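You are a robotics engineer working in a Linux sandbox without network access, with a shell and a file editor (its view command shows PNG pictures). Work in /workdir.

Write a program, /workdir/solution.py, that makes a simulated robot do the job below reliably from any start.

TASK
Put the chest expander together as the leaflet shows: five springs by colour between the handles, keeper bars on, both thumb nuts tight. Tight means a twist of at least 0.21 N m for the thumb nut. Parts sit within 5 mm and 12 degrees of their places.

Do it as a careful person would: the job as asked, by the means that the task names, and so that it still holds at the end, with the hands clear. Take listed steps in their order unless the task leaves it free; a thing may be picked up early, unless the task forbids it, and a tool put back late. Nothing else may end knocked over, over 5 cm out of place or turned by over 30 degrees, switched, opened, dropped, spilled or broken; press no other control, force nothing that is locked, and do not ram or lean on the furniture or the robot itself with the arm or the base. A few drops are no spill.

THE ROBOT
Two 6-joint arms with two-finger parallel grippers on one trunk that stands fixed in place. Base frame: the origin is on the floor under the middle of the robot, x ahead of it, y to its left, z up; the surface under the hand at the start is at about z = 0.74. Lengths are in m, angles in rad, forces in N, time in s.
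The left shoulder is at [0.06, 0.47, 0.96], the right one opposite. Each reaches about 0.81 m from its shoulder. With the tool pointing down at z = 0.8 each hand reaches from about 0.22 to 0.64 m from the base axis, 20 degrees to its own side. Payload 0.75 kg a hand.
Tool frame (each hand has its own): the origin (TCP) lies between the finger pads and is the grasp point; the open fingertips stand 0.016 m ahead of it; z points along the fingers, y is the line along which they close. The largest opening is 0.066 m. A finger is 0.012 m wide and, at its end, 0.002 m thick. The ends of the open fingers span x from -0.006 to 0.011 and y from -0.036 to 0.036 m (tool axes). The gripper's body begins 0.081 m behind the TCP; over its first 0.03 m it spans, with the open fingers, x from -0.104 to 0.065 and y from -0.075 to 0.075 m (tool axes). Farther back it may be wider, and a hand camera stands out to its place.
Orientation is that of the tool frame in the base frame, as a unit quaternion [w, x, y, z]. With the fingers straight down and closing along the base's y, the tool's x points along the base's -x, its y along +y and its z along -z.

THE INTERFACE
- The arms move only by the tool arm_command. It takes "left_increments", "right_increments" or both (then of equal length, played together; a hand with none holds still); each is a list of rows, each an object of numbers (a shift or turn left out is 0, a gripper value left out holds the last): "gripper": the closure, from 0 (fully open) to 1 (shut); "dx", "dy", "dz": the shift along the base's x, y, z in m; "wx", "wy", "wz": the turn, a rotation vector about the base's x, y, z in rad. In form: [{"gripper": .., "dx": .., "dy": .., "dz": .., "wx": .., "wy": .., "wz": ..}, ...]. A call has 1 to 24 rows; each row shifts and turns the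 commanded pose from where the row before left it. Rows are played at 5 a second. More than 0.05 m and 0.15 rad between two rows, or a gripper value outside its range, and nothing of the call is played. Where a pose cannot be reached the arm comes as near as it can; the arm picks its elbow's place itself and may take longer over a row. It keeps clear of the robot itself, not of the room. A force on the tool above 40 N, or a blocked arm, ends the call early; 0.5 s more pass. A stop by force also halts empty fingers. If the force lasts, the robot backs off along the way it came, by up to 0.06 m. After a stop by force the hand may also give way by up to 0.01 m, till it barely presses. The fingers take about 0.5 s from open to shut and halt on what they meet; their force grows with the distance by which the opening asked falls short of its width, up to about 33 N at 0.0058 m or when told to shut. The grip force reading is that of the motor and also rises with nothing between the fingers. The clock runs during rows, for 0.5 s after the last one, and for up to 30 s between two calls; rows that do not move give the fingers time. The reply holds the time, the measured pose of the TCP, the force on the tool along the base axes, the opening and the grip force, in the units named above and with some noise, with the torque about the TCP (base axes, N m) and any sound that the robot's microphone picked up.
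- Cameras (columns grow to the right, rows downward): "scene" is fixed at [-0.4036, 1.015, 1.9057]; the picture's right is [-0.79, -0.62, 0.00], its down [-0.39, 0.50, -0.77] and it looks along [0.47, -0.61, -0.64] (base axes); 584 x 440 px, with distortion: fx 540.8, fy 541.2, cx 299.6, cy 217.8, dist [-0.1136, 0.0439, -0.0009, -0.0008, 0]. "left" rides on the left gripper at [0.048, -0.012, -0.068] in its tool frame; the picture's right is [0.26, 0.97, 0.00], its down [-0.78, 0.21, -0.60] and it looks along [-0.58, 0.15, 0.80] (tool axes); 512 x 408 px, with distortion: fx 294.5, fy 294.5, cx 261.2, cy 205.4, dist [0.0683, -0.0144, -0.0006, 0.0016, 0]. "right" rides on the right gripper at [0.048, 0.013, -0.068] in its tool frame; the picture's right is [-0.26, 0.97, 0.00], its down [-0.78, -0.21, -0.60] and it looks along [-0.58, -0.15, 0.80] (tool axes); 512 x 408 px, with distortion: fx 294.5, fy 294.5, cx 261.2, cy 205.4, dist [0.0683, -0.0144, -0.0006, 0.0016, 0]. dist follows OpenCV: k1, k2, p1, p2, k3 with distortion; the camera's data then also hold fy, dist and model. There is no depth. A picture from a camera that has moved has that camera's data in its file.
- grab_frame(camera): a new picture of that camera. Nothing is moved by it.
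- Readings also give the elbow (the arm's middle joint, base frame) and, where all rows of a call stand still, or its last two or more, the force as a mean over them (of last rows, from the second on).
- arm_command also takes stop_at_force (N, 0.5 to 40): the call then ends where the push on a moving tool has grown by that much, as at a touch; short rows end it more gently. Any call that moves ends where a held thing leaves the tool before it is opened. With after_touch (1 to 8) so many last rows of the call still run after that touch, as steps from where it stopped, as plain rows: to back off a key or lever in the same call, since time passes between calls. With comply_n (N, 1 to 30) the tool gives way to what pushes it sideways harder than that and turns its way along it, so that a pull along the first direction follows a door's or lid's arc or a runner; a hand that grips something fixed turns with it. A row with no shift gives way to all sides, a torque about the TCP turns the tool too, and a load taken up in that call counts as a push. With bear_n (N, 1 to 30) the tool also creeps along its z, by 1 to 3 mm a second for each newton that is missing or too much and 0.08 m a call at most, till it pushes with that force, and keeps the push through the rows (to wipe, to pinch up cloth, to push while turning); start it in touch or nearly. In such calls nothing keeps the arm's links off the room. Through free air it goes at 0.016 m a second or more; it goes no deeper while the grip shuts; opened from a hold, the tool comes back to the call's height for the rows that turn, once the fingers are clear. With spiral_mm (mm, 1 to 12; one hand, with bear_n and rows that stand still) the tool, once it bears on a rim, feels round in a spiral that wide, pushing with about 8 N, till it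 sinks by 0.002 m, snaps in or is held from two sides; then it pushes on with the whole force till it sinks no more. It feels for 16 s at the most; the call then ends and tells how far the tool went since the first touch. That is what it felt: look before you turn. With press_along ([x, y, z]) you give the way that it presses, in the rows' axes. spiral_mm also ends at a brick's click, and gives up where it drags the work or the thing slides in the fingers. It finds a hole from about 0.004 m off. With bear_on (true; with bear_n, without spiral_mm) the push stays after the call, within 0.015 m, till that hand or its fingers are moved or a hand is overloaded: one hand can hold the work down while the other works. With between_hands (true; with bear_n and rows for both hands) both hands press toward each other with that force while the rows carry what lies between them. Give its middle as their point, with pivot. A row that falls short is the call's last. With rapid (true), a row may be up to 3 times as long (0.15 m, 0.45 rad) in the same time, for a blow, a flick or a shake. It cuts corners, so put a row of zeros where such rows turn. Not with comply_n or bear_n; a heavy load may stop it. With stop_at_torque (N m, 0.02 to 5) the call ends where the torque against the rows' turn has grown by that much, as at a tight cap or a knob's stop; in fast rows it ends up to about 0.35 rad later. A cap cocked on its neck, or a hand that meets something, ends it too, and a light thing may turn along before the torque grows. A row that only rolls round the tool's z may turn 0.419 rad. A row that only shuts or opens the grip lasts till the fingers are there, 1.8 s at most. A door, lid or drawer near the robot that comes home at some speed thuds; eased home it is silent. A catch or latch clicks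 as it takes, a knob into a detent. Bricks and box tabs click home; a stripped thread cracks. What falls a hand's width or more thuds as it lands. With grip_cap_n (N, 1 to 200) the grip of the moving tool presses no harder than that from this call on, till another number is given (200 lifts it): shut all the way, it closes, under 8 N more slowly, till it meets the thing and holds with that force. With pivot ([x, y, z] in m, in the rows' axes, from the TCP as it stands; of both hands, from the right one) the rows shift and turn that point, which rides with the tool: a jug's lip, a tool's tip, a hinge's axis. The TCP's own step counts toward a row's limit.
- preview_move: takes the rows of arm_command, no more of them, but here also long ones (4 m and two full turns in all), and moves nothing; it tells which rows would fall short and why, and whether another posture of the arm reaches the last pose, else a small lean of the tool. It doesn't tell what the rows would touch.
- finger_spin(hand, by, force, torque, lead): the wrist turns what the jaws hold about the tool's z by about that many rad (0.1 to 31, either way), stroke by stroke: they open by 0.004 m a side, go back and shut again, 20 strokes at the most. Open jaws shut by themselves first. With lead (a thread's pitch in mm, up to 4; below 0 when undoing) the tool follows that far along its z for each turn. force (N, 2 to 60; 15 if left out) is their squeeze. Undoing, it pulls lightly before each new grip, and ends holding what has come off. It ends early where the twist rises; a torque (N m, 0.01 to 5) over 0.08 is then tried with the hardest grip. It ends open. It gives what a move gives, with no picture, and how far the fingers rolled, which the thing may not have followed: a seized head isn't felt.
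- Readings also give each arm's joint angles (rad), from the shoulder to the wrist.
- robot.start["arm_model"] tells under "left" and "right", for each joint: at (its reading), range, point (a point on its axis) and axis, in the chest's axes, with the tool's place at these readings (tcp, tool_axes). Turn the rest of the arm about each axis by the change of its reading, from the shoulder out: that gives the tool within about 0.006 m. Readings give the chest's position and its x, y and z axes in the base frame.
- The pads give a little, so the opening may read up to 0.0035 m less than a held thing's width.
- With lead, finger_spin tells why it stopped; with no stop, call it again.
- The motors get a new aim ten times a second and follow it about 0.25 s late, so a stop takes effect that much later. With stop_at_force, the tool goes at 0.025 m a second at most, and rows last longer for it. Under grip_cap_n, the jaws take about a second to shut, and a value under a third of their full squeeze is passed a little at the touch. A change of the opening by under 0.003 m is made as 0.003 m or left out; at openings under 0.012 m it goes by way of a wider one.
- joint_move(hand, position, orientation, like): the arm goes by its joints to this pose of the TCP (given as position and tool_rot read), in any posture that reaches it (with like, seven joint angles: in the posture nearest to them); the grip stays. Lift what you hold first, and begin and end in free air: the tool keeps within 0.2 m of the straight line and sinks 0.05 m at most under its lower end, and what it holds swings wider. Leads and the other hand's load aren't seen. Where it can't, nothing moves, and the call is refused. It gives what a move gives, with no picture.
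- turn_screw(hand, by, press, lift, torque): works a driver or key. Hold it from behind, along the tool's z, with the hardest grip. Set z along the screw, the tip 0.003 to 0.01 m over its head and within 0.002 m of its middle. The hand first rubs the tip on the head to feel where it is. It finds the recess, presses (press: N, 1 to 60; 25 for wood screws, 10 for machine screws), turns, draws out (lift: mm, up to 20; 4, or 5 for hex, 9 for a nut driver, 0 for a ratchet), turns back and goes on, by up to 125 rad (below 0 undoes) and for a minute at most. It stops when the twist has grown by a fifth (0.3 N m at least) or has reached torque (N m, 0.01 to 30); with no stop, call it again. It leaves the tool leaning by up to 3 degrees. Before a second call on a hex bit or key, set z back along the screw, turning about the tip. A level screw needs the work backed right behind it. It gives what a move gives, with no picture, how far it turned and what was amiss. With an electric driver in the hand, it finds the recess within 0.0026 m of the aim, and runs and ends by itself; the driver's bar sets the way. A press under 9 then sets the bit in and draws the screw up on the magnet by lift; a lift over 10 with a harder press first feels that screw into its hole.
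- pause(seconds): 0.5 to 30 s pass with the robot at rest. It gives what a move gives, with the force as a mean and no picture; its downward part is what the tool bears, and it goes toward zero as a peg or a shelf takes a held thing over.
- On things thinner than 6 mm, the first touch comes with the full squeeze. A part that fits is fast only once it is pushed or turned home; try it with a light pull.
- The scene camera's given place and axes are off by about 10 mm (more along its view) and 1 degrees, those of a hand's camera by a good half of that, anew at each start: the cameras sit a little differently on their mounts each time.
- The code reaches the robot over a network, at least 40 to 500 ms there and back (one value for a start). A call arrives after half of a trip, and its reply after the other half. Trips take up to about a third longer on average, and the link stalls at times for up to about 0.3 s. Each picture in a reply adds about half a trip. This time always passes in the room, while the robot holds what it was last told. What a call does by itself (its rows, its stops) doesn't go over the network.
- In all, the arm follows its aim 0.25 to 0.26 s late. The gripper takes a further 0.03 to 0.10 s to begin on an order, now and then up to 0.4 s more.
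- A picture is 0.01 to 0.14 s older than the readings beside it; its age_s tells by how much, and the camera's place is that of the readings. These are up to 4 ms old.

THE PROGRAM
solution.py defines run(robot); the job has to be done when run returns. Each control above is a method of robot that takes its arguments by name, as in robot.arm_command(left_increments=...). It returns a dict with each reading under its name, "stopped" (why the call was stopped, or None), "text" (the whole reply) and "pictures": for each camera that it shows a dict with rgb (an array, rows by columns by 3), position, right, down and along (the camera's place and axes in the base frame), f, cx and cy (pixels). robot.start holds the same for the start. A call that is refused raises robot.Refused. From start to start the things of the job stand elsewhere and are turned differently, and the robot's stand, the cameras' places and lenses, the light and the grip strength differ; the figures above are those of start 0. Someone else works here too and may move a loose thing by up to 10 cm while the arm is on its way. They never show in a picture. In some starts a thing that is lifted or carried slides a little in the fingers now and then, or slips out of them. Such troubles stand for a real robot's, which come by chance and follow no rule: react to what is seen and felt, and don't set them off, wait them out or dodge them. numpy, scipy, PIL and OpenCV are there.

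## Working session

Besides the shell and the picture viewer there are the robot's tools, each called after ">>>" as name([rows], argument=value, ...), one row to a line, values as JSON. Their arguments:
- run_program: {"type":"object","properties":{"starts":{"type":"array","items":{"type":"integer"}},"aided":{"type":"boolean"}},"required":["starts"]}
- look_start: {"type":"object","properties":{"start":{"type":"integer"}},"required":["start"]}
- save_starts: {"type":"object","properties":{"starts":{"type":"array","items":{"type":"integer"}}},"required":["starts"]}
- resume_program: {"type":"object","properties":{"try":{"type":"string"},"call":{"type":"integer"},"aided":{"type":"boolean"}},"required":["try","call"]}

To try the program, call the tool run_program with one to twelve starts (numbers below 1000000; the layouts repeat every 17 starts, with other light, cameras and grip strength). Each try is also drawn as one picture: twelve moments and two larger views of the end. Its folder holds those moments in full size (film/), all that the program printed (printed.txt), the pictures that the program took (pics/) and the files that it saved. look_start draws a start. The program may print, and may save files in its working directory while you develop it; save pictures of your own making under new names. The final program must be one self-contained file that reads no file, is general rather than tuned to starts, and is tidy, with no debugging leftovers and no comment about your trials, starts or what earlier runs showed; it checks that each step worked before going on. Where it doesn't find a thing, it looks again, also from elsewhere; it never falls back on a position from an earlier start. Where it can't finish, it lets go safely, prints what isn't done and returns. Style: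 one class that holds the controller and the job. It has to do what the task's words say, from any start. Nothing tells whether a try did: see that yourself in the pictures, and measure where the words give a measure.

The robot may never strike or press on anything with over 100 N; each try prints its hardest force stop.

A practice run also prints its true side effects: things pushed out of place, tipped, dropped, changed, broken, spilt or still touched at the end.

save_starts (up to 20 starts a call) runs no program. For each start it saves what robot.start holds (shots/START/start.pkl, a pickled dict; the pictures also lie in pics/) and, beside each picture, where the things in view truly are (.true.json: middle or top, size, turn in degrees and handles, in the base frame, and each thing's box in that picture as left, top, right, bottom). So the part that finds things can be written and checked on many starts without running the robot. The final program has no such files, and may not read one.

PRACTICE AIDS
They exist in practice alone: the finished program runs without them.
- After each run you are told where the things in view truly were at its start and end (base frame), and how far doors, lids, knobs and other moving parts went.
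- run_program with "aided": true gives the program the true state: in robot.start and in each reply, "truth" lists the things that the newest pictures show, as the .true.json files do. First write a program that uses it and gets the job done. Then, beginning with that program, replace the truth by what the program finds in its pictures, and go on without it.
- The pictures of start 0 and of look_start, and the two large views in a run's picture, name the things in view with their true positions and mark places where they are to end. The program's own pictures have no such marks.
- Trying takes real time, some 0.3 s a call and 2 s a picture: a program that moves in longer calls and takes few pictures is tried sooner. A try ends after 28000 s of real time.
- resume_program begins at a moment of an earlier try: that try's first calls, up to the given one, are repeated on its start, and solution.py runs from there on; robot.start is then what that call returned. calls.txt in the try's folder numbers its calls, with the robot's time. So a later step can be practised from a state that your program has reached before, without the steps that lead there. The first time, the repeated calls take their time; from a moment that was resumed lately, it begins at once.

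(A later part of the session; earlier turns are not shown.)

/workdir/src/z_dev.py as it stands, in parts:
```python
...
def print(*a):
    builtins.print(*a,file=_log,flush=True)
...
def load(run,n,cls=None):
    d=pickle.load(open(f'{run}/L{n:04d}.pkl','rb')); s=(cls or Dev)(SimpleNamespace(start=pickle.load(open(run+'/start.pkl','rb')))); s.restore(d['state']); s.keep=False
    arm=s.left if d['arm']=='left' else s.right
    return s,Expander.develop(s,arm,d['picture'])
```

```bash
cd /workdir/src; cat z_dev.py; for f in x4 x5 x6 x7; do echo "--- $f"; cat $f.py; done; ls /workdir; cat /workdir/src/build.py /workdir/build.py 2>/dev/null; cat /workdir/ed.py 2>/dev/null
```

```text
import pickle, time, traceback, builtins
_log=open('log.txt','w') if __name__!='dev' else None
def print(*a):
    builtins.print(*a,file=_log,flush=True)
T0=time.time()
np.set_printoptions(suppress=True, linewidth=220)
def overlay(job,view,scale=1):
    im=cv2.resize(np.clip(view.image,0,255).astype(np.uint8),None,fx=scale,fy=scale,interpolation=cv2.INTER_CUBIC)
    job.stage(view)
    for p in job.parts:
        if p.pose is None: continue
        T=inverse(job.camera(view.arm))@job.place(p); ch=outline(p.model,inverse(T)[:3,3]); P=carry(T,p.model.points[ch]); P=P[job.in_sight(view,P,view.things)]
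        for u in project(view,P): im[min(int((u[1]+.5)*scale),im.shape[0]-1),min(int((u[0]+.5)*scale),im.shape[1]-1)]=(0,255,0) if id(p) in view.fits else (255,0,255)
    return im
def mm(x): return (np.asarray(x)*1e3).round(1)
def six(T): t=twist(T); return np.r_[t[:3]*1e3,np.degrees(t[3:])].round(1)
class Dev(Expander):
    calls=0; looks=0; moves=None; keep=True
    def __init__(s,robot):
        super().__init__(robot); s._models=[p.model for p in s.parts]+[s.barred]
    def state(s):
        d={k:v for k,v in s.__dict__.items() if k not in('robot','view','moves','reply','_models','keep')}
        import io
        f=io.BytesIO(); p=pickle.Pickler(f); big={id(q):('model',i) for i,q in enumerate(s._models)}; big.update({id(a.grid):('grid',i) for i,a in enumerate(s.arms)})
        p.persistent_id=lambda o: big.get(id(o)); p.dump(d); return f.getvalue()
    def restore(s,b):
        import io
        u=pickle.Unpickler(io.BytesIO(b)); u.persistent_load=lambda k: s._models[k[1]] if k[0]=='model' else s.arms[k[1]].grid
        s.__dict__.update(u.load())
    def call(s,control,**a):
        s.calls+=1; r=super().call(control,**a)
        if s.moves is None: s.moves=[]
        s.moves.append(dict(call=s.calls,control=control,stopped=r['stopped'],**{a.name:dict(q=a.joints,aim=a.aim,bias=a.bias,F=r[a.name+'_contact_force'],M=r[a.name+'_moment'],part=bool(a.part)) for a in s.arms}))
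        if r['stopped']: print('  STOP',s.calls,r['stopped'][:200])
        if 'sound' in r['text'].lower() or 'heard' in r['text'].lower(): print('  SOUND',s.calls,[l for l in r['text'].split('\n') if 'sound' in l.lower() or 'heard' in l.lower()])
        return r
    def drive(s,arm,target,*a,**k):
        q0=arm.joints; ok=super().drive(arm,target,*a,**k)
        if s.moves is None: s.moves=[]
        s.moves.append(dict(h=arm.name,q0=q0,q=arm.joints,aim=arm.aim,target=target,a=a,bias=arm.bias,band=arm.band,k=k,F=s.reply[arm.name+'_contact_force']))
        return ok
    def develop(s,arm,picture):
        s.calls+=1; s.looks+=1
        if s.keep: pickle.dump(dict(state=s.state(),arm=arm.name,picture=picture),open(f'L{s.calls:04d}.pkl','wb'))
        return super().develop(arm,picture)
    def study(s,v,wanted=()):
        ok=super().study(v,wanted)
        print(f'   L{s.calls}',v.arm.name[0],'ok' if ok else 'FAIL',' '.join(f"{'*' if p in wanted else ''}{p.name[:2]}"+(f"{v.fits[id(p)].support*100:.0f}/{getattr(v.fits[id(p)],'level','n')}" if id(p) in v.fits else '--') for p in s.parts if id(p) in v.fits or p in wanted))
        cv2.imwrite(f'L{s.calls:04d}.jpg',overlay(s,v)[...,::-1],[1,92]); return ok
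    def report(s,what,part,*a): print(s.calls,what,part.name,*a)
    def lap(s): return f"t {s.reply['clock']:.0f} wall {time.time()-T0:.0f}"
    def mark(s,name):
        pickle.dump(dict(state=s.state(),start={k:v for k,v in s.start0.items() if k!='truth'}),open(f'M_{name}.pkl','wb')); print('MARK',name,s.calls,'t',s.reply['clock'])
def begin(robot,resume=None,cls=None):
    cls=cls or Dev
    if resume:
        d=pickle.load(open(resume,'rb')); job=cls(SimpleNamespace(start=d['start'])); job.restore(d['state']); job.robot=robot; job.start0=d['start']
        job.call('pause',seconds=0.5)
    else:
        job=cls(robot); job.start0=robot.start; pickle.dump(robot.start,open('start.pkl','wb'))
    return job
def finish(job): pickle.dump(job.moves,open('moves.pkl','wb'))

def loop(s,until=None,troubles=2):
    n=0
    while True:
        if any(p.missing for p in s.parts): print('MISSING',[p.name for p in s.parts if p.missing]); s.recover()
        name,action=next(s.steps(),(None,None))
        if name is None or (until and until in name): return
        n+=1; print('STEP',name,s.lap()); s.mark(str(s.calls))
        if n>30: return
        try: action()
        except RuntimeError as e:
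            print('TROUBLE',name,e); troubles-=1
            if troubles<0: return
            s.recover()
def setup(s):
    s.survey()
    s.site=s.choose_site(); print('site',six(s.site))
    s.handles.sort(key=lambda h:h.pose[1,3])
    for lot in (s.keepers,s.nuts): lot.sort(key=lambda p:-s.distance(s.right,p.pose[:2,3]))
    cv2.imwrite('map.png',draw_map(s)[...,::-1]); s.mark('survey')
def draw_map(s,extra=()):
    im=np.zeros(s.table.shape+(3,),np.uint8); im[s.table]=(120,120,120); im[s.footprint(s.boards)]=(200,180,130); im[s.footprint([p for p in s.parts if p not in s.boards and not p.holder])]=(255,60,60)
    for e in extra: im[e]=(60,200,255)
    for a in s.arms: cv2.circle(im,tuple(np.rint((a.points[1][:2]-MAP_CORNER)/MAP_PITCH).astype(int)),int(0.595/MAP_PITCH),(0,255,0),1)
    return im.transpose(1,0,2)[::-1,::-1]
def load(run,n,cls=None):
    d=pickle.load(open(f'{run}/L{n:04d}.pkl','rb')); s=(cls or Dev)(SimpleNamespace(start=pickle.load(open(run+'/start.pkl','rb')))); s.restore(d['state']); s.keep=False
    arm=s.left if d['arm']=='left' else s.right
    return s,Expander.develop(s,arm,d['picture'])
--- x4
def run(robot):
    s=begin(robot); s.keep=True
    try:
        setup(s); loop(s,troubles=1); s.mark('end')
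    except Exception: traceback.print_exc()
    finish(s)
--- x5
def run(robot):
    s=begin(robot,'/workdir/runs/013_start0/M_424.pkl'); s.keep=True
    pickle.dump(s.start0,open('start.pkl','wb'))
    try:
        loop(s,troubles=0); s.mark('end')
    except Exception: traceback.print_exc()
    finish(s)
--- x6
def tr(s,arm):
    r=s.robot.grab_frame(camera=arm.name); s.calls+=1
    print('     T',[(t['name'][-3:],t['centre'],t['yaw']) for t in r.get('truth',[]) if 'nut' in t['name'] or 'handle' in t['name']])
def tq(s,arm): return round(float(chain(arm,arm.joints)[0][:3,2]@s.reply[arm.name+'_moment']),3)
def st(s,arm,what):
    o=s.other(arm); print(s.calls,what,'roll %.3f lag %.3f'%(arm.joints[5],arm.joints[5]-arm.aim[5]),'tq',tq(s,arm),'F',s.reply[arm.name+'_contact_force'],'w',arm.width,s.reply[arm.name+'_gripper_force'],'tool',mm(carry(inverse(s.seat(s.nuts[0])),s.tool(arm)[:3,3])),'oM',tq(s,o),o.width,s.lap())
def tie(s,nut):
    h=s.handles[s.nuts.index(nut)]
    def expect(): return inverse(h.pose)@nut.pose, adjoint(inverse(nut.pose))@(s.place_rates(nut)-s.place_rates(h))
    rel=expect()[0]
    s.fuse(expect,flat(0,0,rel[2,3],yaw_of(rel)),spread(1/0.0003,1/0.0003,0,1/0.01,1/0.01,0))
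def run(robot):
    s=begin(robot,'/workdir/runs/016_start0/M_held.pkl'); s.keep=True
    pickle.dump(s.start0,open('start.pkl','wb'))
    try:
        arm=s.left; nut=s.nuts[0]; other=s.right
        for k in range(12):
            stop=s.roll(arm,arm.joints[5]+2.9,0.25,stop_at_torque=0.12); st(s,arm,'turned')
            s.relax(arm); st(s,arm,'relaxed')
            if arm.part: s.hand_over(nut,None); arm.part=None
            s.grip(arm,0.048)
            s.roll(arm,arm.joints[5]-2.9); st(s,arm,'back')
            s.shake([nut],0.003,0.002); s.shake(s.handles[:1],0.003); tie(s,nut)
            s.look(arm,nut,s.handles[0]); tie(s,nut); g=six(inverse(s.seat(nut))@nut.pose); print('nut',g,'handle',six(s.handles[0].pose))
            if stop or k%3==0: tr(s,arm)
            goal=downward(s.seat(nut)[:3,3]+(0,0,max(g[2]*1e-3,0)+0.021),yaw_of(s.tool(arm)))@frame((-0.0015,0,0))
            s.settle(arm,goal,0.0015,height=0.002); st(s,arm,'settled')
            if stop and g[2]<1.5: break
            s.grip(arm,0.0,grip_cap_n=15); st(s,arm,'shut')
        s.mark('down')
        s.grip(arm,0.0,grip_cap_n=200); st(s,arm,'shut')
        for k in range(20):
            s.roll(arm,0.04); st(s,arm,'step')
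            if tq(s,arm)>0.5: break
        tr(s,arm)
        s.relax(arm); st(s,arm,'relaxed'); s.grip(arm,0.048); s.rise(arm); tr(s,arm); s.mark('tight')
    except Exception: traceback.print_exc()
    finish(s)
--- x7
def tr(s,arm):
    r=s.robot.grab_frame(camera=arm.name); s.calls+=1
    print('     T',[(t['name'][-3:],t['centre'],t['yaw']) for t in r.get('truth',[]) if 'handle' in t['name'] or 'red' in t['name'] or 'keeper' in t['name'] or 'nut' in t['name']])
def tq(s,arm): return round(float(chain(arm,arm.joints)[0][:3,2]@s.reply[arm.name+'_moment']),3)
def st(s,arm,what):
    o=s.other(arm); print(s.calls,what,'roll %.3f lag %.3f'%(arm.joints[5],arm.joints[5]-arm.aim[5]),'tq',tq(s,arm),'F',s.reply[arm.name+'_contact_force'],'w',arm.width,s.reply[arm.name+'_gripper_force'],'tool',mm(carry(inverse(s.seat(s.nuts[0])),s.tool(arm)[:3,3])),'oM',tq(s,o),s.reply[o.name+'_contact_force'],s.lap())
def shear(s):
    a,b=(s.level(h.pose) for h in s.handles); return mm([(inverse(a)@b)[1,3],(inverse(b)@a)[1,3],(inverse(a)@b)[0,3]-0.24])
def run(robot):
    s=begin(robot,'/workdir/runs/017_start0/M_tight.pkl'); s.keep=True
    pickle.dump(s.start0,open('start.pkl','wb'))
    try:
        arm=s.left; other=s.right; a,b=s.handles; nut=s.nuts[0]
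        s.grip(s.left,s.OPEN)
        for trial in range(3):
            s.watch(s.left); s.look(s.left,*s.handles); print('VERIFY',shear(s)); tr(s,s.left)
            yaw=yaw_of(a.pose)+np.pi
            def goal(rise=0): return downward(s.seat(nut)[:3,3]+(0,0,0.021+rise),yaw)@frame((-0.0015,0,0))
            s.travel(arm,goal(0.02)); s.look(arm,a,nut); s.grip(arm,0.048); s.move(arm,goal(0.002)); s.settle(arm,goal(),0.0015,height=0.002); s.relax(arm); st(s,arm,'settled')
            s.grip(arm,0.0,grip_cap_n=200); st(s,arm,'shut')
            for k in range(3): s.roll(arm,-0.2,0.05); st(s,arm,'undo')
            for k in range(5):
                shift=carry(s.level(b.pose),(0.25,0,0))-a.pose[:3,3]; shift[2]=-0.001
                before=s.tool(arm); s.nudge(arm,frame(shift)@s.tool(arm),touch=True,pace=0.5); st(s,arm,'pulled')
                a.pose=frame((s.tool(arm)-before)[:3,3]*(1,1,0))@a.pose
                s.shake(s.handles,0.002); s.look(arm,a,b); s.look(other,b); e=shear(s); print('shear',e)
                if abs(e[0]+e[1])<2 and abs(e[0]-e[1])<2.5: break
            tr(s,arm)
            s.roll(arm,0.35,0.05); st(s,arm,'in')
            for k in range(16):
                s.roll(arm,0.05); st(s,arm,'step')
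                if tq(s,arm)<-0.42: break
            s.relax(arm); st(s,arm,'relaxed'); s.grip(arm,0.048); s.rise(arm); s.grip(arm,s.OPEN); s.shake(s.handles,0.002)
        s.watch(s.left); s.look(s.left,*s.handles); print('VERIFY',shear(s)); tr(s,s.left); s.mark('square')
    except Exception: traceback.print_exc()
    finish(s)
ba.py
ba_init.py
ba_show.py
build.py
core.py
dbg.py
dev.py
devlib.py
dry.py
ed.py
ffit.py
ffit2.py
kerr.py
kerr2.py
kin.py
mont.py
pics
plot.py
runs
shots
solution.py
src
start0
t10.py
t2.py
t3.py
t4.py
t5.py
t6.py
t7.py
t8.py
t9.py
t_survey.py
tm.py
tm2.py
tmp
vis0.py
import sys
def build(files,out):
    open(out,'w').write(''.join(open('src/'+f).read() for f in files))
if __name__=='__main__':
    import glob,os
    core=sorted(os.path.basename(f) for f in glob.glob('src/[a-f]_*.py'))
    build(core,'core.py'); build(core+['z_dev.py'],'dev.py')
    if len(sys.argv)>1: build(core+sys.argv[1:],'solution.py')
def sub(f,a,b):
    s=open('/workdir/src/'+f).read(); assert s.count(a)==1,(f,a,s.count(a)); open('/workdir/src/'+f,'w').write(s.replace(a,b))
```

```bash
cd /workdir/runs; ls; cat 019_start0/log.txt | cut -c1-230 | head -150
```

```text
002_start0
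003_start0
004_start0
004_start2
005_start2
006_start2
007_start10
007_start11
007_start3
007_start5
007_start6
007_start8
008_start11
008_start3
009_start0
009_start1
009_start2
009_start4
009_start7
009_start9
010_start0
011_start0
012_start0
013_start0
014_start0
015_start0
016_start0
017_start0
018_start0
019_start0
   L789 l ok *ha75/0 *ha95/1 th82/0
VERIFY [24.6 15.5 -0.5]
     T [('dle', [0.346, 0.092, 0.757], -94.0), ('dle', [0.351, -0.233, 0.757], 88.0), ('ing', [0.347, -0.071, 0.752], 92.0), ('bar', [0.351, -0.191, 0.758], -92.0), ('bar', [0.343, 0.049, 0.757], 87.0), ('nut', [0.437, -0.639, 0.7
   L794 l ok ha76/0 *ha84/0 *th81/0
799 settled roll -0.649 lag 0.005 tq -0.016 F [1.1, -2.2, -1.9] w 0.048 0.0 tool [ 1.7 -0.6 21.4] oM 0.026 [0.0, 0.0, -0.6] t 1376 wall 93
800 shut roll -0.649 lag 0.005 tq -0.03 F [4.8, -7.8, -0.9] w 0.0268 32.3 tool [ 1.6 -1.1 20.9] oM 0.047 [0.2, 0.2, 1.0] t 1378 wall 100
801 undo roll -0.476 lag -0.022 tq 0.469 F [4.5, -6.0, -0.7] w 0.0268 33.9 tool [ 1.6 -1.1 20.9] oM 0.044 [0.0, 0.4, 0.5] t 1380 wall 107
802 undo roll -0.271 lag -0.017 tq 0.308 F [7.6, -8.9, 0.6] w 0.0268 33.1 tool [ 1.3  0.  21.4] oM 0.03 [0.2, 0.0, 0.6] t 1382 wall 113
803 undo roll -0.070 lag -0.016 tq 0.164 F [7.0, -9.7, -0.6] w 0.0268 32.8 tool [ 1.2  0.2 21.6] oM 0.026 [0.0, -0.6, -0.3] t 1384 wall 119
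804 pulled roll -0.120 lag -0.004 tq -0.035 F [0.6, -10.1, 0.4] w 0.0268 32.5 tool [-1.6  5.1 20.9] oM 0.09 [0.2, 1.0, 0.2] t 1386 wall 124
   L806 l ok *ha-- *ha85/0 th81/1
   L808 r ok *ha98/0
shear [19.8 10.6 -2.1]
809 pulled roll -0.164 lag -0.000 tq -0.14 F [4.1, -15.3, -0.2] w 0.0268 33.3 tool [ 0.   2.5 20.4] oM 0.09 [-0.5, 1.9, 0.2] t 1393 wall 147
   L811 l ok *ha-- *ha87/0 th81/0
   L813 r ok *ha99/0
shear [19.8  9.1 -3.5]
814 pulled roll -0.209 lag -0.002 tq -0.075 F [4.0, -13.1, 0.2] w 0.0268 33.1 tool [-1.1  1.8 20.8] oM 0.109 [-0.8, 2.6, 0.0] t 1399 wall 173
   L816 l ok *ha-- *ha84/0 th83/1
   L818 r ok *ha99/0
shear [19.1  7.9 -2.4]
819 pulled roll -0.244 lag 0.004 tq -0.089 F [2.5, -12.9, 0.0] w 0.0268 33.0 tool [-0.3  1.3 20.9] oM 0.101 [0.8, 4.5, -0.7] t 1406 wall 199
   L821 l ok *ha69/0 *ha85/0 th85/0
   L823 r ok *ha99/0
shear [18.5  7.3 -1.7]
824 pulled roll -0.278 lag 0.003 tq -0.077 F [4.1, -14.3, 0.4] w 0.0264 32.6 tool [-0.1  0.8 21.5] oM 0.176 [1.0, 4.3, 0.5] t 1412 wall 225
   L826 l ok *ha-- *ha88/0 th80/0
   L828 r ok *ha99/0
shear [18.9  8.7 -1.8]
     T [('dle', [0.354, 0.099, 0.757], -95.0), ('dle', [0.35, -0.228, 0.757], 88.0), ('ing', [0.352, -0.064, 0.752], 90.0), ('bar', [0.352, -0.184, 0.758], -92.0), ('bar', [0.35, 0.057, 0.758], 86.0), ('nut', [0.437, -0.639, 0.747
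830 in roll -0.614 lag 0.017 tq -0.336 F [1.8, -9.3, 0.6] w 0.0252 27.3 tool [-3.   1.8 21.4] oM 0.098 [0.6, 5.8, -0.1] t 1420 wall 258
831 step roll -0.670 lag 0.011 tq -0.285 F [0.2, -6.8, 0.2] w 0.0252 27.2 tool [-3.7  1.1 21.4] oM 0.174 [-0.2, 6.2, 0.6] t 1422 wall 262
832 step roll -0.717 lag 0.014 tq -0.325 F [-0.1, -7.8, -0.6] w 0.0252 28.3 tool [-3.7  1.1 21.4] oM 0.164 [0.2, 4.3, 0.5] t 1423 wall 267
833 step roll -0.756 lag 0.025 tq -0.404 F [-1.2, -6.7, 0.0] w 0.0252 28.2 tool [-4.   1.3 21.4] oM 0.135 [0.5, 5.7, -0.4] t 1424 wall 271
834 step roll -0.806 lag 0.025 tq -0.455 F [-1.6, -5.9, -0.8] w 0.0252 28.3 tool [-4.1  1.5 21.4] oM 0.137 [0.8, 5.3, -0.2] t 1425 wall 275
835 relaxed roll -0.801 lag 0.010 tq 0.05 F [-3.2, 1.7, 0.3] w 0.0252 27.8 tool [-3.7  1.  21.4] oM 0.263 [0.3, 3.0, 0.3] t 1426 wall 279
   L841 l ok *ha76/0 *ha94/0 th87/0
VERIFY [19.7 10.4 -0.9]
     T [('dle', [0.353, 0.098, 0.756], -94.0), ('dle', [0.35, -0.229, 0.757], 88.0), ('ing', [0.351, -0.065, 0.752], 91.0), ('bar', [0.352, -0.186, 0.758], -92.0), ('bar', [0.349, 0.055, 0.757], 86.0), ('nut', [0.437, -0.639, 0.74
   L846 l ok ha78/0 *ha87/0 *th79/0
850 settled roll -0.679 lag 0.004 tq 0.023 F [0.4, -1.5, -1.4] w 0.048 0.2 tool [ 1.4 -1.5 20.3] oM 0.09 [0.0, 3.2, -0.4] t 1449 wall 356
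851 shut roll -0.679 lag 0.004 tq -0.04 F [1.1, -1.4, 0.0] w 0.0248 33.1 tool [ 1.5 -1.  20.3] oM 0.099 [0.0, 2.1, 0.2] t 1451 wall 361
852 undo roll -0.494 lag -0.011 tq 0.244 F [7.8, -9.2, 0.4] w 0.0248 32.3 tool [ 2.1 -0.5 20.8] oM 0.098 [1.4, 2.7, 0.1] t 1453 wall 368
853 undo roll -0.295 lag -0.012 tq 0.122 F [4.5, -5.5, 0.1] w 0.0248 33.1 tool [ 2.5 -0.6 20.3] oM 0.066 [0.3, 2.1, -0.9] t 1455 wall 376
854 undo roll -0.103 lag -0.020 tq 0.17 F [4.1, -5.2, 0.3] w 0.0248 33.2 tool [ 2.1  0.3 20.9] oM 0.013 [-0.2, 3.1, -0.2] t 1457 wall 385
855 pulled roll -0.138 lag 0.001 tq -0.059 F [6.1, -14.5, -0.1] w 0.0248 33.1 tool [ 0.1  3.9 20.4] oM 0.08 [-0.2, 1.8, -1.3] t 1458 wall 390
   L857 l ok *ha-- *ha82/0 th94/1
   L859 r ok *ha98/0
shear [12.3  5.2  1.9]
860 pulled roll -0.169 lag -0.003 tq -0.025 F [3.8, -10.7, 0.0] w 0.0252 32.7 tool [ 0.9  2.1 21.7] oM 0.043 [0.6, 2.6, 0.1] t 1465 wall 415
   L862 l ok *ha-- *ha82/0 th88/0
   L864 r ok *ha98/0
shear [11.8  5.3  2. ]
865 pulled roll -0.194 lag 0.002 tq -0.061 F [5.7, -13.3, 0.7] w 0.0252 33.2 tool [ 0.7  2.  20.4] oM 0.103 [0.4, 1.4, 0.7] t 1471 wall 437
   L867 l ok *ha-- *ha77/0 th90/0
   L869 r ok *ha98/0
shear [9.9 4.2 1.7]
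870 pulled roll -0.227 lag -0.008 tq -0.059 F [7.3, -15.2, -0.1] w 0.0252 33.3 tool [ 1.3  2.2 21.3] oM -0.023 [-0.4, 3.0, -0.1] t 1478 wall 461
   L872 l ok *ha-- *ha83/0 th88/0
   L874 r ok *ha98/0
shear [7.6 4.5 1.4]
875 pulled roll -0.251 lag 0.003 tq -0.064 F [6.5, -14.9, 1.0] w 0.0252 33.4 tool [ 1.   2.4 21.7] oM 0.106 [0.8, 2.6, 0.1] t 1484 wall 483
   L877 l ok *ha-- *ha81/0 th82/0
   L879 r ok *ha99/0
shear [7.7 5.  1.2]
     T [('dle', [0.356, 0.1, 0.757], -92.0), ('dle', [0.35, -0.229, 0.757], 88.0), ('ing', [0.353, -0.065, 0.752], 90.0), ('bar', [0.352, -0.186, 0.758], -92.0), ('bar', [0.353, 0.056, 0.758], 88.0), ('nut', [0.437, -0.639, 0.747]
881 in roll -0.590 lag 0.014 tq -0.376 F [-1.9, -3.7, 0.2] w 0.0252 32.7 tool [-0.4  1.  21.6] oM 0.088 [0.8, 4.3, 0.2] t 1492 wall 516
882 step roll -0.637 lag 0.017 tq -0.372 F [-4.5, -1.9, 0.4] w 0.0252 32.9 tool [-1.5  0.5 21.6] oM 0.087 [0.0, 4.5, -0.8] t 1493 wall 520
883 step roll -0.689 lag 0.015 tq -0.286 F [-5.2, -0.8, -0.9] w 0.0252 32.6 tool [-1.7  0.3 21.6] oM 0.067 [0.1, 3.8, 0.2] t 1494 wall 525
884 step roll -0.731 lag 0.023 tq -0.457 F [-7.2, 3.5, 0.4] w 0.0252 32.9 tool [-1.3  0.8 22.6] oM 0.086 [-0.2, 5.0, 0.0] t 1496 wall 530
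885 relaxed roll -0.733 lag 0.002 tq -0.097 F [0.9, -2.7, 0.2] w 0.0252 32.8 tool [-1.3  0.2 21.6] oM 0.213 [-0.2, 3.0, -1.4] t 1497 wall 533
   L891 l ok *ha77/0 *ha92/0 th90/0
VERIFY [8.6 7.2 1.6]
     T [('dle', [0.355, 0.1, 0.756], -92.0), ('dle', [0.35, -0.229, 0.757], 88.0), ('ing', [0.352, -0.064, 0.752], 90.0), ('bar', [0.351, -0.185, 0.758], -92.0), ('bar', [0.353, 0.057, 0.757], 88.0), ('nut', [0.437, -0.639, 0.747]
   L896 l ok ha79/0 *ha77/0 *th84/0
902 settled roll -0.656 lag 0.001 tq 0.15 F [1.6, -1.1, -1.1] w 0.048 0.1 tool [ 2.6 -0.7 22.2] oM 0.125 [0.0, 2.4, -0.5] t 1523 wall 614
903 shut roll -0.656 lag 0.001 tq 0.045 F [4.7, -6.4, 0.3] w 0.0248 32.8 tool [ 2.4 -0.4 22.2] oM 0.116 [-0.5, 1.8, 0.0] t 1525 wall 620
904 undo roll -0.469 lag -0.012 tq 0.196 F [-0.1, 1.4, 0.7] w 0.0248 33.7 tool [ 2.1 -0.6 22. ] oM 0.092 [0.2, 2.5, 0.5] t 1527 wall 627
905 undo roll -0.272 lag -0.015 tq 0.179 F [4.4, -5.1, 3.2] w 0.0248 33.1 tool [ 2.3  0.  21.5] oM 0.117 [-0.5, 1.8, 0.8] t 1529 wall 634
906 undo roll -0.075 lag -0.018 tq 0.207 F [5.9, -5.3, 0.2] w 0.0248 32.7 tool [ 2.4  0.4 22.2] oM 0.013 [-0.9, 2.0, 0.4] t 1531 wall 642
907 pulled roll -0.101 lag 0.000 tq -0.037 F [4.3, -10.9, -1.4] w 0.0248 33.0 tool [ 2.3  0.1 22. ] oM 0.008 [0.0, 1.8, -0.7] t 1532 wall 647
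   L909 l ok *ha-- *ha86/0 th91/0
   L911 r ok *ha98/0
shear [8.3 3.8 2. ]
912 pulled roll -0.129 lag -0.005 tq -0.073 F [6.4, -13.8, -2.3] w 0.0252 33.0 tool [ 1.3  1.9 21.7] oM 0.035 [0.1, 2.3, -0.4] t 1539 wall 663
   L914 l ok *ha-- *ha83/0 th90/0
   L916 r ok *ha98/0
shear [7.8 3.8 2. ]
917 pulled roll -0.155 lag -0.004 tq -0.079 F [6.9, -13.7, 0.7] w 0.0252 32.9 tool [ 1.   2.1 21.4] oM 0.092 [0.1, 2.8, 0.2] t 1545 wall 681
   L919 l ok *ha-- *ha79/0 th88/0
   L921 r ok *ha98/0
shear [8.3 3.7 1.9]
922 pulled roll -0.173 lag 0.004 tq -0.032 F [6.3, -15.3, 1.0] w 0.0252 32.4 tool [ 1.3  1.4 21.7] oM 0.055 [-0.2, 2.7, -1.3] t 1552 wall 701
   L924 l ok *ha-- *ha79/0 th90/0
   L926 r ok *ha98/0
shear [9.  4.2 1.6]
927 pulled roll -0.190 lag 0.006 tq -0.068 F [4.1, -10.6, 0.3] w 0.0252 32.6 tool [ 0.3  1.4 21.9] oM 0.02 [0.0, 2.7, 0.4] t 1558 wall 720
   L929 l ok *ha-- *ha78/0 th83/0
   L931 r ok *ha97/0
shear [8.5 4.2 1.3]
     T [('dle', [0.353, 0.1, 0.757], -92.0), ('dle', [0.35, -0.229, 0.757], 88.0), ('ing', [0.351, -0.064, 0.752], 90.0), ('bar', [0.351, -0.185, 0.758], -91.0), ('bar', [0.351, 0.057, 0.758], 88.0), ('nut', [0.437, -0.639, 0.747]
933 in roll -0.538 lag 0.008 tq -0.208 F [-5.3, 1.0, -2.6] w 0.0252 32.6 tool [-0.7 -0.5 21.5] oM -0.034 [-0.4, 4.4, -0.5] t 1566 wall 748
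934 step roll -0.586 lag 0.010 tq -0.284 F [-4.4, -0.5, -2.4] w 0.0252 32.8 tool [-0.5 -0.3 21.9] oM -0.005 [-0.4, 4.1, 0.6] t 1568 wall 752
935 step roll -0.628 lag 0.018 tq -0.442 F [-5.2, -1.2, -2.5] w 0.0252 32.8 tool [-1.3 -0.2 21.4] oM 0.058 [-0.6, 3.9, 0.3] t 1569 wall 756
936 relaxed roll -0.627 lag 0.002 tq -0.107 F [1.6, -2.2, 0.4] w 0.0252 33.5 tool [-0.7 -1.  21.4] oM 0.114 [-0.5, 3.1, 0.1] t 1570 wall 760
   L942 l ok *ha76/0 *ha90/0 th87/0
VERIFY [8.4 7.6 1.8]
     T [('dle', [0.352, 0.101, 0.756], -92.0), ('dle', [0.349, -0.228, 0.757], 89.0), ('ing', [0.35, -0.064, 0.752], 90.0), ('bar', [0.35, -0.185, 0.758], -91.0), ('bar', [0.35, 0.057, 0.757], 88.0), ('nut', [0.437, -0.639, 0.747]
MARK square 943 t 1579.3
```

```bash
cd /workdir/runs; cat 017_start0/log.txt | cut -c1-210 | head -120; cat /workdir/start0/*.txt 2>/dev/null | head -30; ls /workdir/start0 /workdir/start0/pics
```

```text
677 turned roll -2.859 lag 0.024 tq -0.141 F [6.9, -8.2, 4.9] w 0.0268 33.0 tool [ 2.   2.7 28.5] oM -0.0 0.0248 t 1143 wall 242
678 relaxed roll -2.829 lag 0.008 tq 0.06 F [-9.0, 11.2, -3.1] w 0.0268 32.7 tool [ 1.1  1.5 31.1] oM 0.006 0.0248 t 1144 wall 245
680 back roll 2.906 lag 0.014 tq 0.037 F [-5.3, 8.8, -0.2] w 0.048 0.0 tool [ 0.7  4.1 31.7] oM 0.049 0.0248 t 1150 wall 264
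   L682 l ok *ha91/0 *th82/0
nut [  -0.     0.2    6.7    0.1   -0.5 -124.7] handle [361.6  55.5 739.8  -0.3  -0.2 -91.7]
     T [('dle', [0.362, 0.094, 0.756], -92.0), ('dle', [0.351, -0.234, 0.757], 88.0), ('nut', [0.437, -0.639, 0.747], 140.0), ('nut', [0.361, 0.051, 0.775], 8.0)]
688 settled roll 2.892 lag 0.019 tq 0.07 F [1.0, 0.7, -5.5] w 0.048 0.0 tool [-1.1  0.2 27.4] oM 0.056 0.0248 t 1159 wall 302
689 shut roll 2.894 lag 0.021 tq -0.071 F [-0.7, 1.7, 0.1] w 0.0264 13.1 tool [ 1.1 -0.3 29. ] oM -0.004 0.0248 t 1162 wall 312
690 turned roll -2.897 lag 0.024 tq -0.141 F [-1.2, 0.9, -2.5] w 0.0256 14.9 tool [ 3.1  1.3 37. ] oM 0.019 0.0248 t 1168 wall 330
691 relaxed roll -2.901 lag 0.003 tq 0.1 F [-9.3, 12.0, -2.0] w 0.0256 14.9 tool [ 2.8 -0.1 39.4] oM -0.042 0.0248 t 1169 wall 333
693 back roll 2.901 lag 0.004 tq 0.099 F [-6.2, 10.0, 0.9] w 0.0476 0.0 tool [ 2.6  2.4 40.7] oM 0.013 0.0248 t 1174 wall 353
   L695 l ok *ha88/0 *th88/0
nut [   0.1    0.2    6.1    0.2   -0.  -128.5] handle [363.4  54.2 739.8  -0.3  -0.2 -94.1]
696 settled roll 2.887 lag 0.028 tq -0.039 F [4.7, -7.1, -0.8] w 0.0476 0.1 tool [-2.1 -0.9 27.1] oM 0.014 0.0248 t 1178 wall 367
697 shut roll 2.882 lag 0.023 tq 0.14 F [0.6, -1.3, 0.2] w 0.0268 12.4 tool [-3.2 -2.5 25.3] oM -0.008 0.0248 t 1181 wall 376
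698 turned roll -2.899 lag 0.024 tq -0.203 F [1.9, -2.0, 0.0] w 0.0252 16.0 tool [-4.8 -0.2 27.1] oM 0.179 0.0248 t 1189 wall 405
699 relaxed roll -2.901 lag 0.010 tq 0.106 F [-8.6, 11.3, -2.5] w 0.0252 15.6 tool [-5.2 -1.9 27.4] oM 0.142 0.0248 t 1190 wall 407
701 back roll 2.906 lag 0.016 tq 0.083 F [-6.5, 10.0, 1.1] w 0.0484 0.2 tool [-5.2  0.5 30. ] oM 0.09 0.0248 t 1196 wall 421
   L703 l ok *ha85/0 *th82/0
nut [   0.1   -0.     5.     0.2   -0.3 -132.9] handle [363.9  56.4 739.8  -0.3  -0.2 -92.4]
706 settled roll 2.920 lag 0.023 tq -0.036 F [-1.0, 0.9, -5.6] w 0.0484 0.0 tool [-1.2 -1.3 25.3] oM 0.116 0.0248 t 1202 wall 441
707 shut roll 2.920 lag 0.023 tq 0.049 F [4.5, -5.7, -0.6] w 0.0272 12.2 tool [ 1.3 -0.6 28.8] oM 0.084 0.0248 t 1205 wall 448
708 turned roll -2.897 lag 0.026 tq -0.157 F [-1.2, 2.8, -3.5] w 0.0252 16.2 tool [ 4.1  0.9 36.9] oM 0.094 0.0248 t 1213 wall 473
709 relaxed roll -2.899 lag 0.015 tq 0.088 F [-7.0, 10.6, -3.1] w 0.0252 15.8 tool [ 3.6 -0.8 38. ] oM 0.063 0.0248 t 1215 wall 476
711 back roll 2.894 lag 0.009 tq 0.032 F [-4.0, 6.7, -1.3] w 0.0484 0.0 tool [ 3.9  1.6 37.7] oM 0.082 0.0248 t 1220 wall 490
   L713 l ok *ha82/0 *th83/0
nut [  -0.1    0.     4.3    0.5   -0.2 -136.7] handle [363.7  54.2 739.8  -0.3  -0.2 -94.1]
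     T [('dle', [0.362, 0.093, 0.756], -95.0), ('dle', [0.351, -0.233, 0.757], 88.0), ('nut', [0.437, -0.639, 0.747], 140.0), ('nut', [0.359, 0.05, 0.772], 112.0)]
715 settled roll 2.899 lag 0.026 tq 0.097 F [5.9, -6.7, -0.6] w 0.0484 0.0 tool [-2.4 -1.1 25. ] oM 0.043 0.0248 t 1225 wall 505
716 shut roll 2.899 lag 0.026 tq -0.1 F [1.0, 0.9, 0.1] w 0.0272 12.7 tool [-2.7 -2.9 24.7] oM 0.032 0.0248 t 1227 wall 512
717 turned roll -2.897 lag 0.029 tq -0.115 F [-7.0, 10.7, 1.3] w 0.0272 13.0 tool [-6.1 -3.9 25. ] oM 0.102 0.0248 t 1233 wall 530
718 relaxed roll -2.901 lag 0.014 tq 0.089 F [-8.0, 10.8, -0.3] w 0.0272 12.7 tool [-6.1 -6.1 26. ] oM 0.06 0.0248 t 1234 wall 534
720 back roll 2.894 lag 0.012 tq 0.07 F [-2.8, 4.6, -0.2] w 0.0484 0.0 tool [-7.  -3.4 26.5] oM 0.071 0.0248 t 1240 wall 551
   L722 l ok *ha84/0 *th81/0
nut [  -0.1    0.3    2.8    0.5   -1.1 -142.2] handle [358.8  58.8 739.8  -0.3  -0.2 -91.3]
723 settled roll 2.902 lag 0.031 tq -0.035 F [-3.9, 5.2, 3.1] w 0.0484 0.0 tool [-1.5  0.5 25. ] oM 0.062 0.0248 t 1244 wall 565
724 shut roll 2.902 lag 0.031 tq -0.134 F [-0.9, 1.8, 3.0] w 0.026 13.1 tool [-0.5  1.5 25. ] oM 0.073 0.0248 t 1246 wall 574
725 turned roll -2.899 lag 0.032 tq -0.174 F [-0.4, -0.6, 0.8] w 0.0252 15.0 tool [ 0.8 -0.1 22.8] oM 0.129 0.0248 t 1252 wall 594
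726 relaxed roll -2.902 lag 0.018 tq -0.059 F [-8.5, 11.0, -2.2] w 0.0252 15.2 tool [ 0.  -1.8 24.5] oM 0.058 0.0248 t 1254 wall 598
728 back roll 2.899 lag 0.017 tq 0.089 F [-4.6, 7.8, -0.3] w 0.0484 0.0 tool [ 1.   1.1 26.3] oM 0.08 0.0248 t 1259 wall 616
   L730 l ok *ha88/0 *th81/1
nut [   0.4    0.8    2.8    2.4   -0.2 -142.3] handle [355.3  59.7 739.8  -0.3  -0.2 -91.3]
733 settled roll 2.960 lag 0.028 tq 0.043 F [-0.9, 0.9, -5.5] w 0.0484 0.1 tool [-1.2 -0.5 25.3] oM 0.031 0.0248 t 1266 wall 640
734 shut roll 2.958 lag 0.026 tq 0.067 F [-0.4, 0.5, 0.2] w 0.0272 13.0 tool [ 0.9  0.4 28.3] oM 0.029 0.0248 t 1268 wall 648
735 turned roll -2.899 lag 0.027 tq -0.132 F [-3.7, 4.4, -3.5] w 0.0252 16.2 tool [ 3.2 -0.9 33.4] oM -0.036 0.0248 t 1277 wall 675
736 relaxed roll -2.902 lag 0.019 tq -0.104 F [-8.2, 10.5, -2.6] w 0.0252 15.9 tool [ 3.4 -2.3 34.2] oM 0.052 0.0248 t 1278 wall 677
738 back roll 2.897 lag 0.016 tq 0.133 F [-4.7, 7.2, -0.7] w 0.0484 0.0 tool [ 2.1 -0.4 35.4] oM 0.031 0.0248 t 1284 wall 696
   L740 l ok *ha76/0 *th82/0
nut [   0.2    0.4    1.2    0.6    0.1 -145.9] handle [352.1  61.8 739.8  -0.3  -0.2 -91.7]
     T [('dle', [0.349, 0.094, 0.756], -94.0), ('dle', [0.351, -0.233, 0.757], 88.0), ('nut', [0.437, -0.639, 0.747], 140.0), ('nut', [0.346, 0.051, 0.77], -156.0)]
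742 settled roll 2.892 lag 0.030 tq -0.05 F [5.2, -7.1, -1.1] w 0.0484 0.1 tool [-2.3 -0.8 22.6] oM 0.041 0.0248 t 1289 wall 716
743 shut roll 2.890 lag 0.028 tq -0.036 F [1.4, -2.5, -0.6] w 0.0272 12.7 tool [-4.6 -2.6 20. ] oM -0.031 0.0248 t 1291 wall 724
  STOP 744 stopped in row 6 (left hand): the torque grew by the amount asked; the commanded pose is now the measured one
744 turned roll 1.611 lag 0.000 tq 0.318 F [-4.2, 6.3, -0.6] w 0.0256 15.6 tool [-3.2 -1.4 19.9] oM -0.025 0.0248 t 1295 wall 734
745 relaxed roll 1.602 lag 0.014 tq 0.178 F [4.1, -4.1, -0.3] w 0.0256 15.6 tool [-0.5 -0.3 19.6] oM 0.04 0.0248 t 1296 wall 737
747 back roll 2.929 lag 0.043 tq 0.059 F [-1.1, 4.1, -1.8] w 0.0476 0.0 tool [-1.2  3.9 20.5] oM -0.032 0.0248 t 1299 wall 744
   L749 l ok *ha76/0 *th82/0
nut [   0.3    0.3    1.1    0.3   -0.8 -143.9] handle [348.3  58.6 739.8  -0.3  -0.2 -91.1]
     T [('dle', [0.343, 0.091, 0.756], -93.0), ('dle', [0.351, -0.233, 0.757], 89.0), ('nut', [0.437, -0.639, 0.747], 140.0), ('nut', [0.341, 0.048, 0.769], 149.0)]
757 settled roll 2.983 lag 0.047 tq -0.099 F [-5.2, 8.8, -0.7] w 0.0476 0.0 tool [-0.5 -0.6 23.3] oM -0.083 0.0248 t 1312 wall 774
MARK down 757 t 1312.2
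758 shut roll 2.983 lag 0.047 tq 0.017 F [-2.7, 5.4, 0.1] w 0.0268 33.3 tool [-0.6 -0.7 23.3] oM 0.017 0.0248 t 1314 wall 777
759 step roll 2.957 lag 0.061 tq -0.469 F [-4.3, 5.1, 0.6] w 0.0268 33.2 tool [-0.5 -0.6 23.3] oM -0.082 0.0248 t 1315 wall 780
760 step roll 2.918 lag 0.062 tq -0.491 F [0.4, -0.9, 0.1] w 0.0268 32.6 tool [-1.   0.2 23.3] oM -0.042 0.0248 t 1316 wall 783
761 step roll 2.880 lag 0.064 tq -0.451 F [-0.7, -0.8, 0.4] w 0.0268 32.9 tool [-1.   0.2 23.3] oM -0.031 0.0248 t 1317 wall 787
762 step roll 2.838 lag 0.062 tq -0.481 F [0.6, 0.3, -0.1] w 0.0268 32.5 tool [-1.3  0.7 23.3] oM -0.071 0.0248 t 1319 wall 790
763 step roll 2.800 lag 0.064 tq -0.483 F [1.6, -3.8, -0.3] w 0.0268 33.1 tool [-0.4  1.3 23.8] oM -0.008 0.0248 t 1320 wall 793
764 step roll 2.759 lag 0.063 tq -0.413 F [3.9, -5.5, -0.1] w 0.0268 32.9 tool [-0.5  0.8 23.3] oM -0.031 0.0248 t 1321 wall 796
765 step roll 2.716 lag 0.060 tq -0.43 F [2.5, -5.4, -1.4] w 0.0272 33.0 tool [ 0.   1.2 23.3] oM -0.052 0.0248 t 1322 wall 799
766 step roll 2.677 lag 0.061 tq -0.353 F [2.6, -5.8, -0.4] w 0.0272 32.5 tool [ 0.4  1.3 23.2] oM -0.001 0.0248 t 1324 wall 802
767 step roll 2.634 lag 0.058 tq -0.324 F [6.2, -10.3, -0.2] w 0.0272 32.7 tool [ 0.8  1.5 23.7] oM -0.043 0.0248 t 1325 wall 806
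768 step roll 2.594 lag 0.058 tq -0.339 F [-0.9, 0.3, 0.6] w 0.0268 32.5 tool [ 0.5  1.3 23.7] oM -0.065 0.0248 t 1326 wall 809
769 step roll 2.545 lag 0.049 tq -0.087 F [6.1, -9.1, -0.1] w 0.0264 32.5 tool [ 0.9  1.2 23.5] oM -0.003 0.0248 t 1327 wall 812
770 step roll 2.506 lag 0.050 tq -0.048 F [-0.1, 0.6, 1.0] w 0.026 32.6 tool [ 1.2  0.8 23.5] oM -0.054 0.0248 t 1329 wall 816
771 step roll 2.466 lag 0.050 tq -0.066 F [6.7, -10.0, 0.7] w 0.0256 33.3 tool [ 1.5  1.  24. ] oM -0.01 0.0248 t 1330 wall 819
772 step roll 2.426 lag 0.050 tq -0.107 F [-1.2, 0.3, -0.3] w 0.0256 32.9 tool [ 1.7  0.8 24. ] oM -0.032 0.0248 t 1331 wall 822
773 step roll 2.382 lag 0.046 tq -0.169 F [2.5, -5.2, 0.4] w 0.0252 33.2 tool [ 1.8  0.4 23.5] oM -0.094 0.0248 t 1332 wall 826
774 step roll 2.342 lag 0.046 tq -0.247 F [6.1, -9.9, -0.2] w 0.0252 33.1 tool [ 1.4 -0.1 22.9] oM 0.041 0.0248 t 1334 wall 829
775 step roll 2.306 lag 0.050 tq -0.276 F [1.0, -1.0, -1.1] w 0.0252 33.4 tool [ 1.7 -0.3 23.4] oM -0.074 0.0248 t 1335 wall 832
776 step roll 2.260 lag 0.044 tq -0.277 F [5.8, -9.2, 0.5] w 0.0248 33.0 tool [ 2.3 -0.3 23.2] oM 0.03 0.0248 t 1336 wall 836
777 step roll 2.224 lag 0.048 tq -0.357 F [-1.3, -1.2, -0.9] w 0.0248 33.0 tool [ 1.9 -0.4 23.2] oM -0.094 0.0248 t 1338 wall 839
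778 step roll 2.182 lag 0.046 tq -0.388 F [6.1, -10.2, 1.2] w 0.0248 32.9 tool [ 2.  -0.5 23.7] oM 0.027 0.0248 t 1339 wall 842
     T [('dle', [0.346, 0.093, 0.756], -94.0), ('dle', [0.351, -0.233, 0.757], 88.0), ('nut', [0.437, -0.639, 0.747], 140.0), ('nut', [0.343, 0.05, 0.769], 138.0)]
780 relaxed roll 2.171 lag 0.030 tq 0.053 F [5.6, -8.1, 2.0] w 0.0252 33.0 tool [ 3.  -0.  23.4] oM 0.035 0.0248 t 1341 wall 848
     T [('dle', [0.346, 0.092, 0.757], -94.0), ('dle', [0.351, -0.233, 0.757], 88.0), ('nut', [0.437, -0.639, 0.747], 140.0), ('nut', [0.343, 0.049, 0.769], 138.0)]
MARK tight 783 t 1344.2
/workdir/start0:
pics

/workdir/start0/pics:
000_left.json
000_left.png
000_right.json
000_right.png
000_scene.json
000_scene.png
```

```bash
cd /workdir; OMP_NUM_THREADS=1 python3 -c "
import pickle,numpy as np
np.set_printoptions(suppress=True,linewidth=200,precision=3)
m=pickle.load(open('runs/017_start0/moves.pkl','rb'))
for r in m:
    if 'call' in r and 738<=r['call']<=752: print(r['call'],r['control'],bool(r['stopped']),r['right']['q'],r['right']['aim']-r['right']['q'],r['right']['F'],'|',r['left']['aim']-r['left']['q'],r['left']['bias'])
"; grep -n -i "commanded" runs/017_start0/*.txt | head -3 | cut -c1-400; tail -3 runs/017_start0/calls.txt | cut -c1-300; cat runs/016_start0/log.txt | cut -c1-200 | head -70
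```

```text
runs/017_start0/log.txt:53:  STOP 744 stopped in row 6 (left hand): the torque grew by the amount asked; the commanded pose is now the measured one
781 1342.2 s arm_command
782 1344.2 s arm_command
783 1344.8 s grab_frame
   L597 l ok *th87/0
   L600 l ok *th90/0
607 gripped thumb nut 26.8 [ 0.2 -0.4 -0.   0.3  0.2  0.2]
   L615 l ok *ha95/0 *th88/0
615 held thumb nut 26.8 [-0.3 -0.1  0.6  0.2  1.4 -0.2]
   L617 r ok ha82/0 *ha73/0 *th66/0
617 over thumb nut [-0.3 -0.8 29. ] [-0.5 -0.1  0.9  0.1  1.3 -0.2]
   L621 l ok *ha94/0 *th88/0
621 held thumb nut 26.8 [-0.4 -0.   0.9  0.2  1.3 -0.2]
   L623 r ok ha84/0 *ha72/0 *th67/0
623 hover thumb nut [-0.   1.1 13. ] [-0.5 -0.   1.   0.2  1.2 -0.2]
634 lowered thumb nut [ 1.  -2.3 12.1] [-4.5, 5.7, 10.4]
635 lowered thumb nut [ 1.1 -2.5 12.6] [-6.6, 8.2, 9.5]
636 lowered thumb nut [ 1.4 -2.8 13.2] [-4.6, 6.0, 10.3]
637 lowered thumb nut [ 1.2 -2.5 12.2] [0.3, 0.4, 11.0]
   L639 l ok *ha97/0 *th89/0
639 held thumb nut 26.8 [-0.4 -0.   0.8  0.3  1.6 -0.2]
   L641 r ok ha85/0 *ha72/0 *th71/0
641 down thumb nut [ 0.7 -2.4 12. ] [-0.6 -0.   1.1  0.3  1.6 -0.2]
   L644 l ok *ha96/0 *th80/0
644 held thumb nut 26.8 [-0.6 -0.   1.   0.4  1.5 -0.2]
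   L646 r FAIL ha82/0 *ha73/0 *th--
646 over thumb nut [ 1.1 -3.6 25. ] [-0.6 -0.   1.   0.4  1.5 -0.2]
   L652 l ok *ha98/0 *th87/0
652 held thumb nut 26.8 [-0.5 -0.   0.9  0.4  1.6 -0.2]
   L654 r FAIL ha80/0 *ha72/0 *th--
654 hover thumb nut [-0.3  0.1 13.5] [-0.5 -0.   0.9  0.4  1.6 -0.2]
655 lowered thumb nut [ 0.5 -0.3 11.9] [-5.1, 8.9, 11.3]
656 lowered thumb nut [ 0.9 -0.9 12.5] [-2.1, 5.8, 10.5]
657 lowered thumb nut [ 0.9 -0.9 12.5] [-6.3, 11.4, 9.5]
658 lowered thumb nut [0.  0.3 7.9] [-5.4, 9.0, 5.3]
   L660 l ok *ha94/0 *th86/0
660 held thumb nut 26.8 [-0.3 -0.   0.7  0.5  1.4 -0.2]
   L662 r FAIL ha89/0 *ha68/0 *th--
662 down thumb nut [-0.1  0.4  7.6] [-0.3 -0.   0.7  0.5  1.4 -0.2]
MARK nut 662 t 1112.4
   L666 r ok *ha88/0
   L669 r ok *ha87/0
675 gripped handle 24.8 [ 0.4 -0.1 -0.1  0.1  0.   0.2]
MARK held 675 t 1136.3
     T [('dle', [0.362, 0.091, 0.757], -92.0), ('dle', [0.351, -0.234, 0.756], 89.0), ('nut', [0.437, -0.639, 0.747], 140.0), ('nut', [0.361, 0.048, 0.775], 165.0)]
677 turned roll -2.670 lag 0.013 M [-0.16, 0.22, 0.13] F [-0.4, 0.6, 2.7] w 0.0268 32.9 tool [ 1.3  1.9 27.9] oM [-0.31, 0.09, 0.02] t 1140 wall 232
679 back roll 2.721 lag 0.004 M [-0.04, 0.07, -0.21] F [-6.3, 11.9, -0.4] w 0.0388 1.1 tool [-6.6 -1.4 19. ] oM [0.11, -0.16, 0.5] t 1145 wall 252
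   L681 l ok *ha75/3 *th84/2
nut [   0.7   -1.5    7.8    3.8    0.1 -139.6] handle [370.2  48.8 739.9  -0.3  -0.2 -70. ]
     T [('dle', [0.354, 0.085, 0.758], -71.0), ('dle', [0.341, -0.234, 0.757], 105.0), ('nut', [0.437, -0.639, 0.747], 140.0), ('nut', [0.368, 0.044, 0.776], 88.0)]
686 settled roll 2.700 lag 0.024 M [0.04, -0.09, 0.09] F [-4.8, 5.5, -1.1] w 0.0384 0.0 tool [-0.4 -0.3 28.2] oM [-0.16, 0.07, 0.28] t 1154 wall 284
687 shut roll 2.700 lag 0.024 M [-0.03, 0.02, 0.05] F [-0.3, 0.0, -0.6] w 0.0256 6.9 tool [ 0.3  1.2 28.7] oM [-0.19, 0.07, 0.28] t 1156 wall 294
688 turned roll -2.712 lag 0.012 M [-0.16, -0.1, 0.14] F [-5.7, 5.9, 0.3] w 0.0256 6.5 tool [-0.   4.7 29.4] oM [-0.19, 0.02, 0.13] t 1160 wall 309
690 back roll 2.693 lag 0.017 M [-0.02, 0.08, -0.03] F [-2.8, 3.3, 0.4] w 0.0396 0.1 tool [ 0.3  5.7 31.1] oM [-0.12, 0.05, 0.11] t 1166 wall 328
   L692 l ok *ha79/3 *th85/0
nut [   1.1   -0.1    6.9    3.9   -0.7 -118.3] handle [370.4  49.2 739.8  -0.2  -0.2 -90.2]
     T [('dle', [0.372, 0.09, 0.756], -91.0), ('dle', [0.348, -0.234, 0.757], 92.0), ('nut', [0.437, -0.639, 0.747], 140.0), ('nut', [0.371, 0.047, 0.774], 129.0)]
696 settled roll 2.691 lag 0.018 M [0.12, -0.01, 0.07] F [-4.8, 7.6, 0.6] w 0.0396 0.0 tool [-0.9  0.  28.5] oM [-0.11, 0.04, 0.16] t 1173 wall 357
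697 shut roll 2.691 lag 0.018 M [0.04, 0.1, 0.14] F [-0.3, 2.1, 0.5] w 0.0264 5.4 tool [ 0.6  0.5 29. ] oM [-0.09, 0.0, 0.06] t 1176 wall 365
698 turned roll -2.702 lag 0.016 M [-0.1, -0.02, 0.17] F [-4.8, 7.6, -0.4] w 0.0264 5.3 tool [ 0.9 -1.3 29.4] oM [-0.14, 0.02, 0.07] t 1180 wall 380
700 back roll 2.690 lag 0.008 M [0.07, -0.02, -0.1] F [-2.8, 5.5, 0.2] w 0.04 0.1 tool [ 1.8  1.  31.1] oM [-0.1, 0.05, 0.08] t 1185 wall 398
   L702 l ok *ha76/0 *th85/0
nut [   2.1    0.2    6.6    4.5    0.6 -119.4] handle [369.8  50.4 739.8  -0.2  -0.2 -89.5]
     T [('dle', [0.368, 0.089, 0.756], -90.0), ('dle', [0.348, -0.235, 0.757], 92.0), ('nut', [0.437, -0.639, 0.747], 140.0), ('nut', [0.368, 0.046, 0.773], -180.0)]
706 settled roll 2.700 lag 0.013 M [0.13, 0.02, -0.14] F [-0.3, 2.0, 0.5] w 0.04 0.1 tool [ 1.3  0.4 28.8] oM [-0.14, 0.07, 0.06] t 1193 wall 424
707 shut roll 2.705 lag 0.018 M [0.1, 0.17, -0.09] F [4.2, -4.1, 0.5] w 0.0268 4.9 tool [ 2.4 -0.1 28.8] oM [-0.1, 0.03, 0.08] t 1195 wall 432
  STOP 708 stopped in row 15 (left hand): the held thing left the tool; the commanded pose is now the measured one
```

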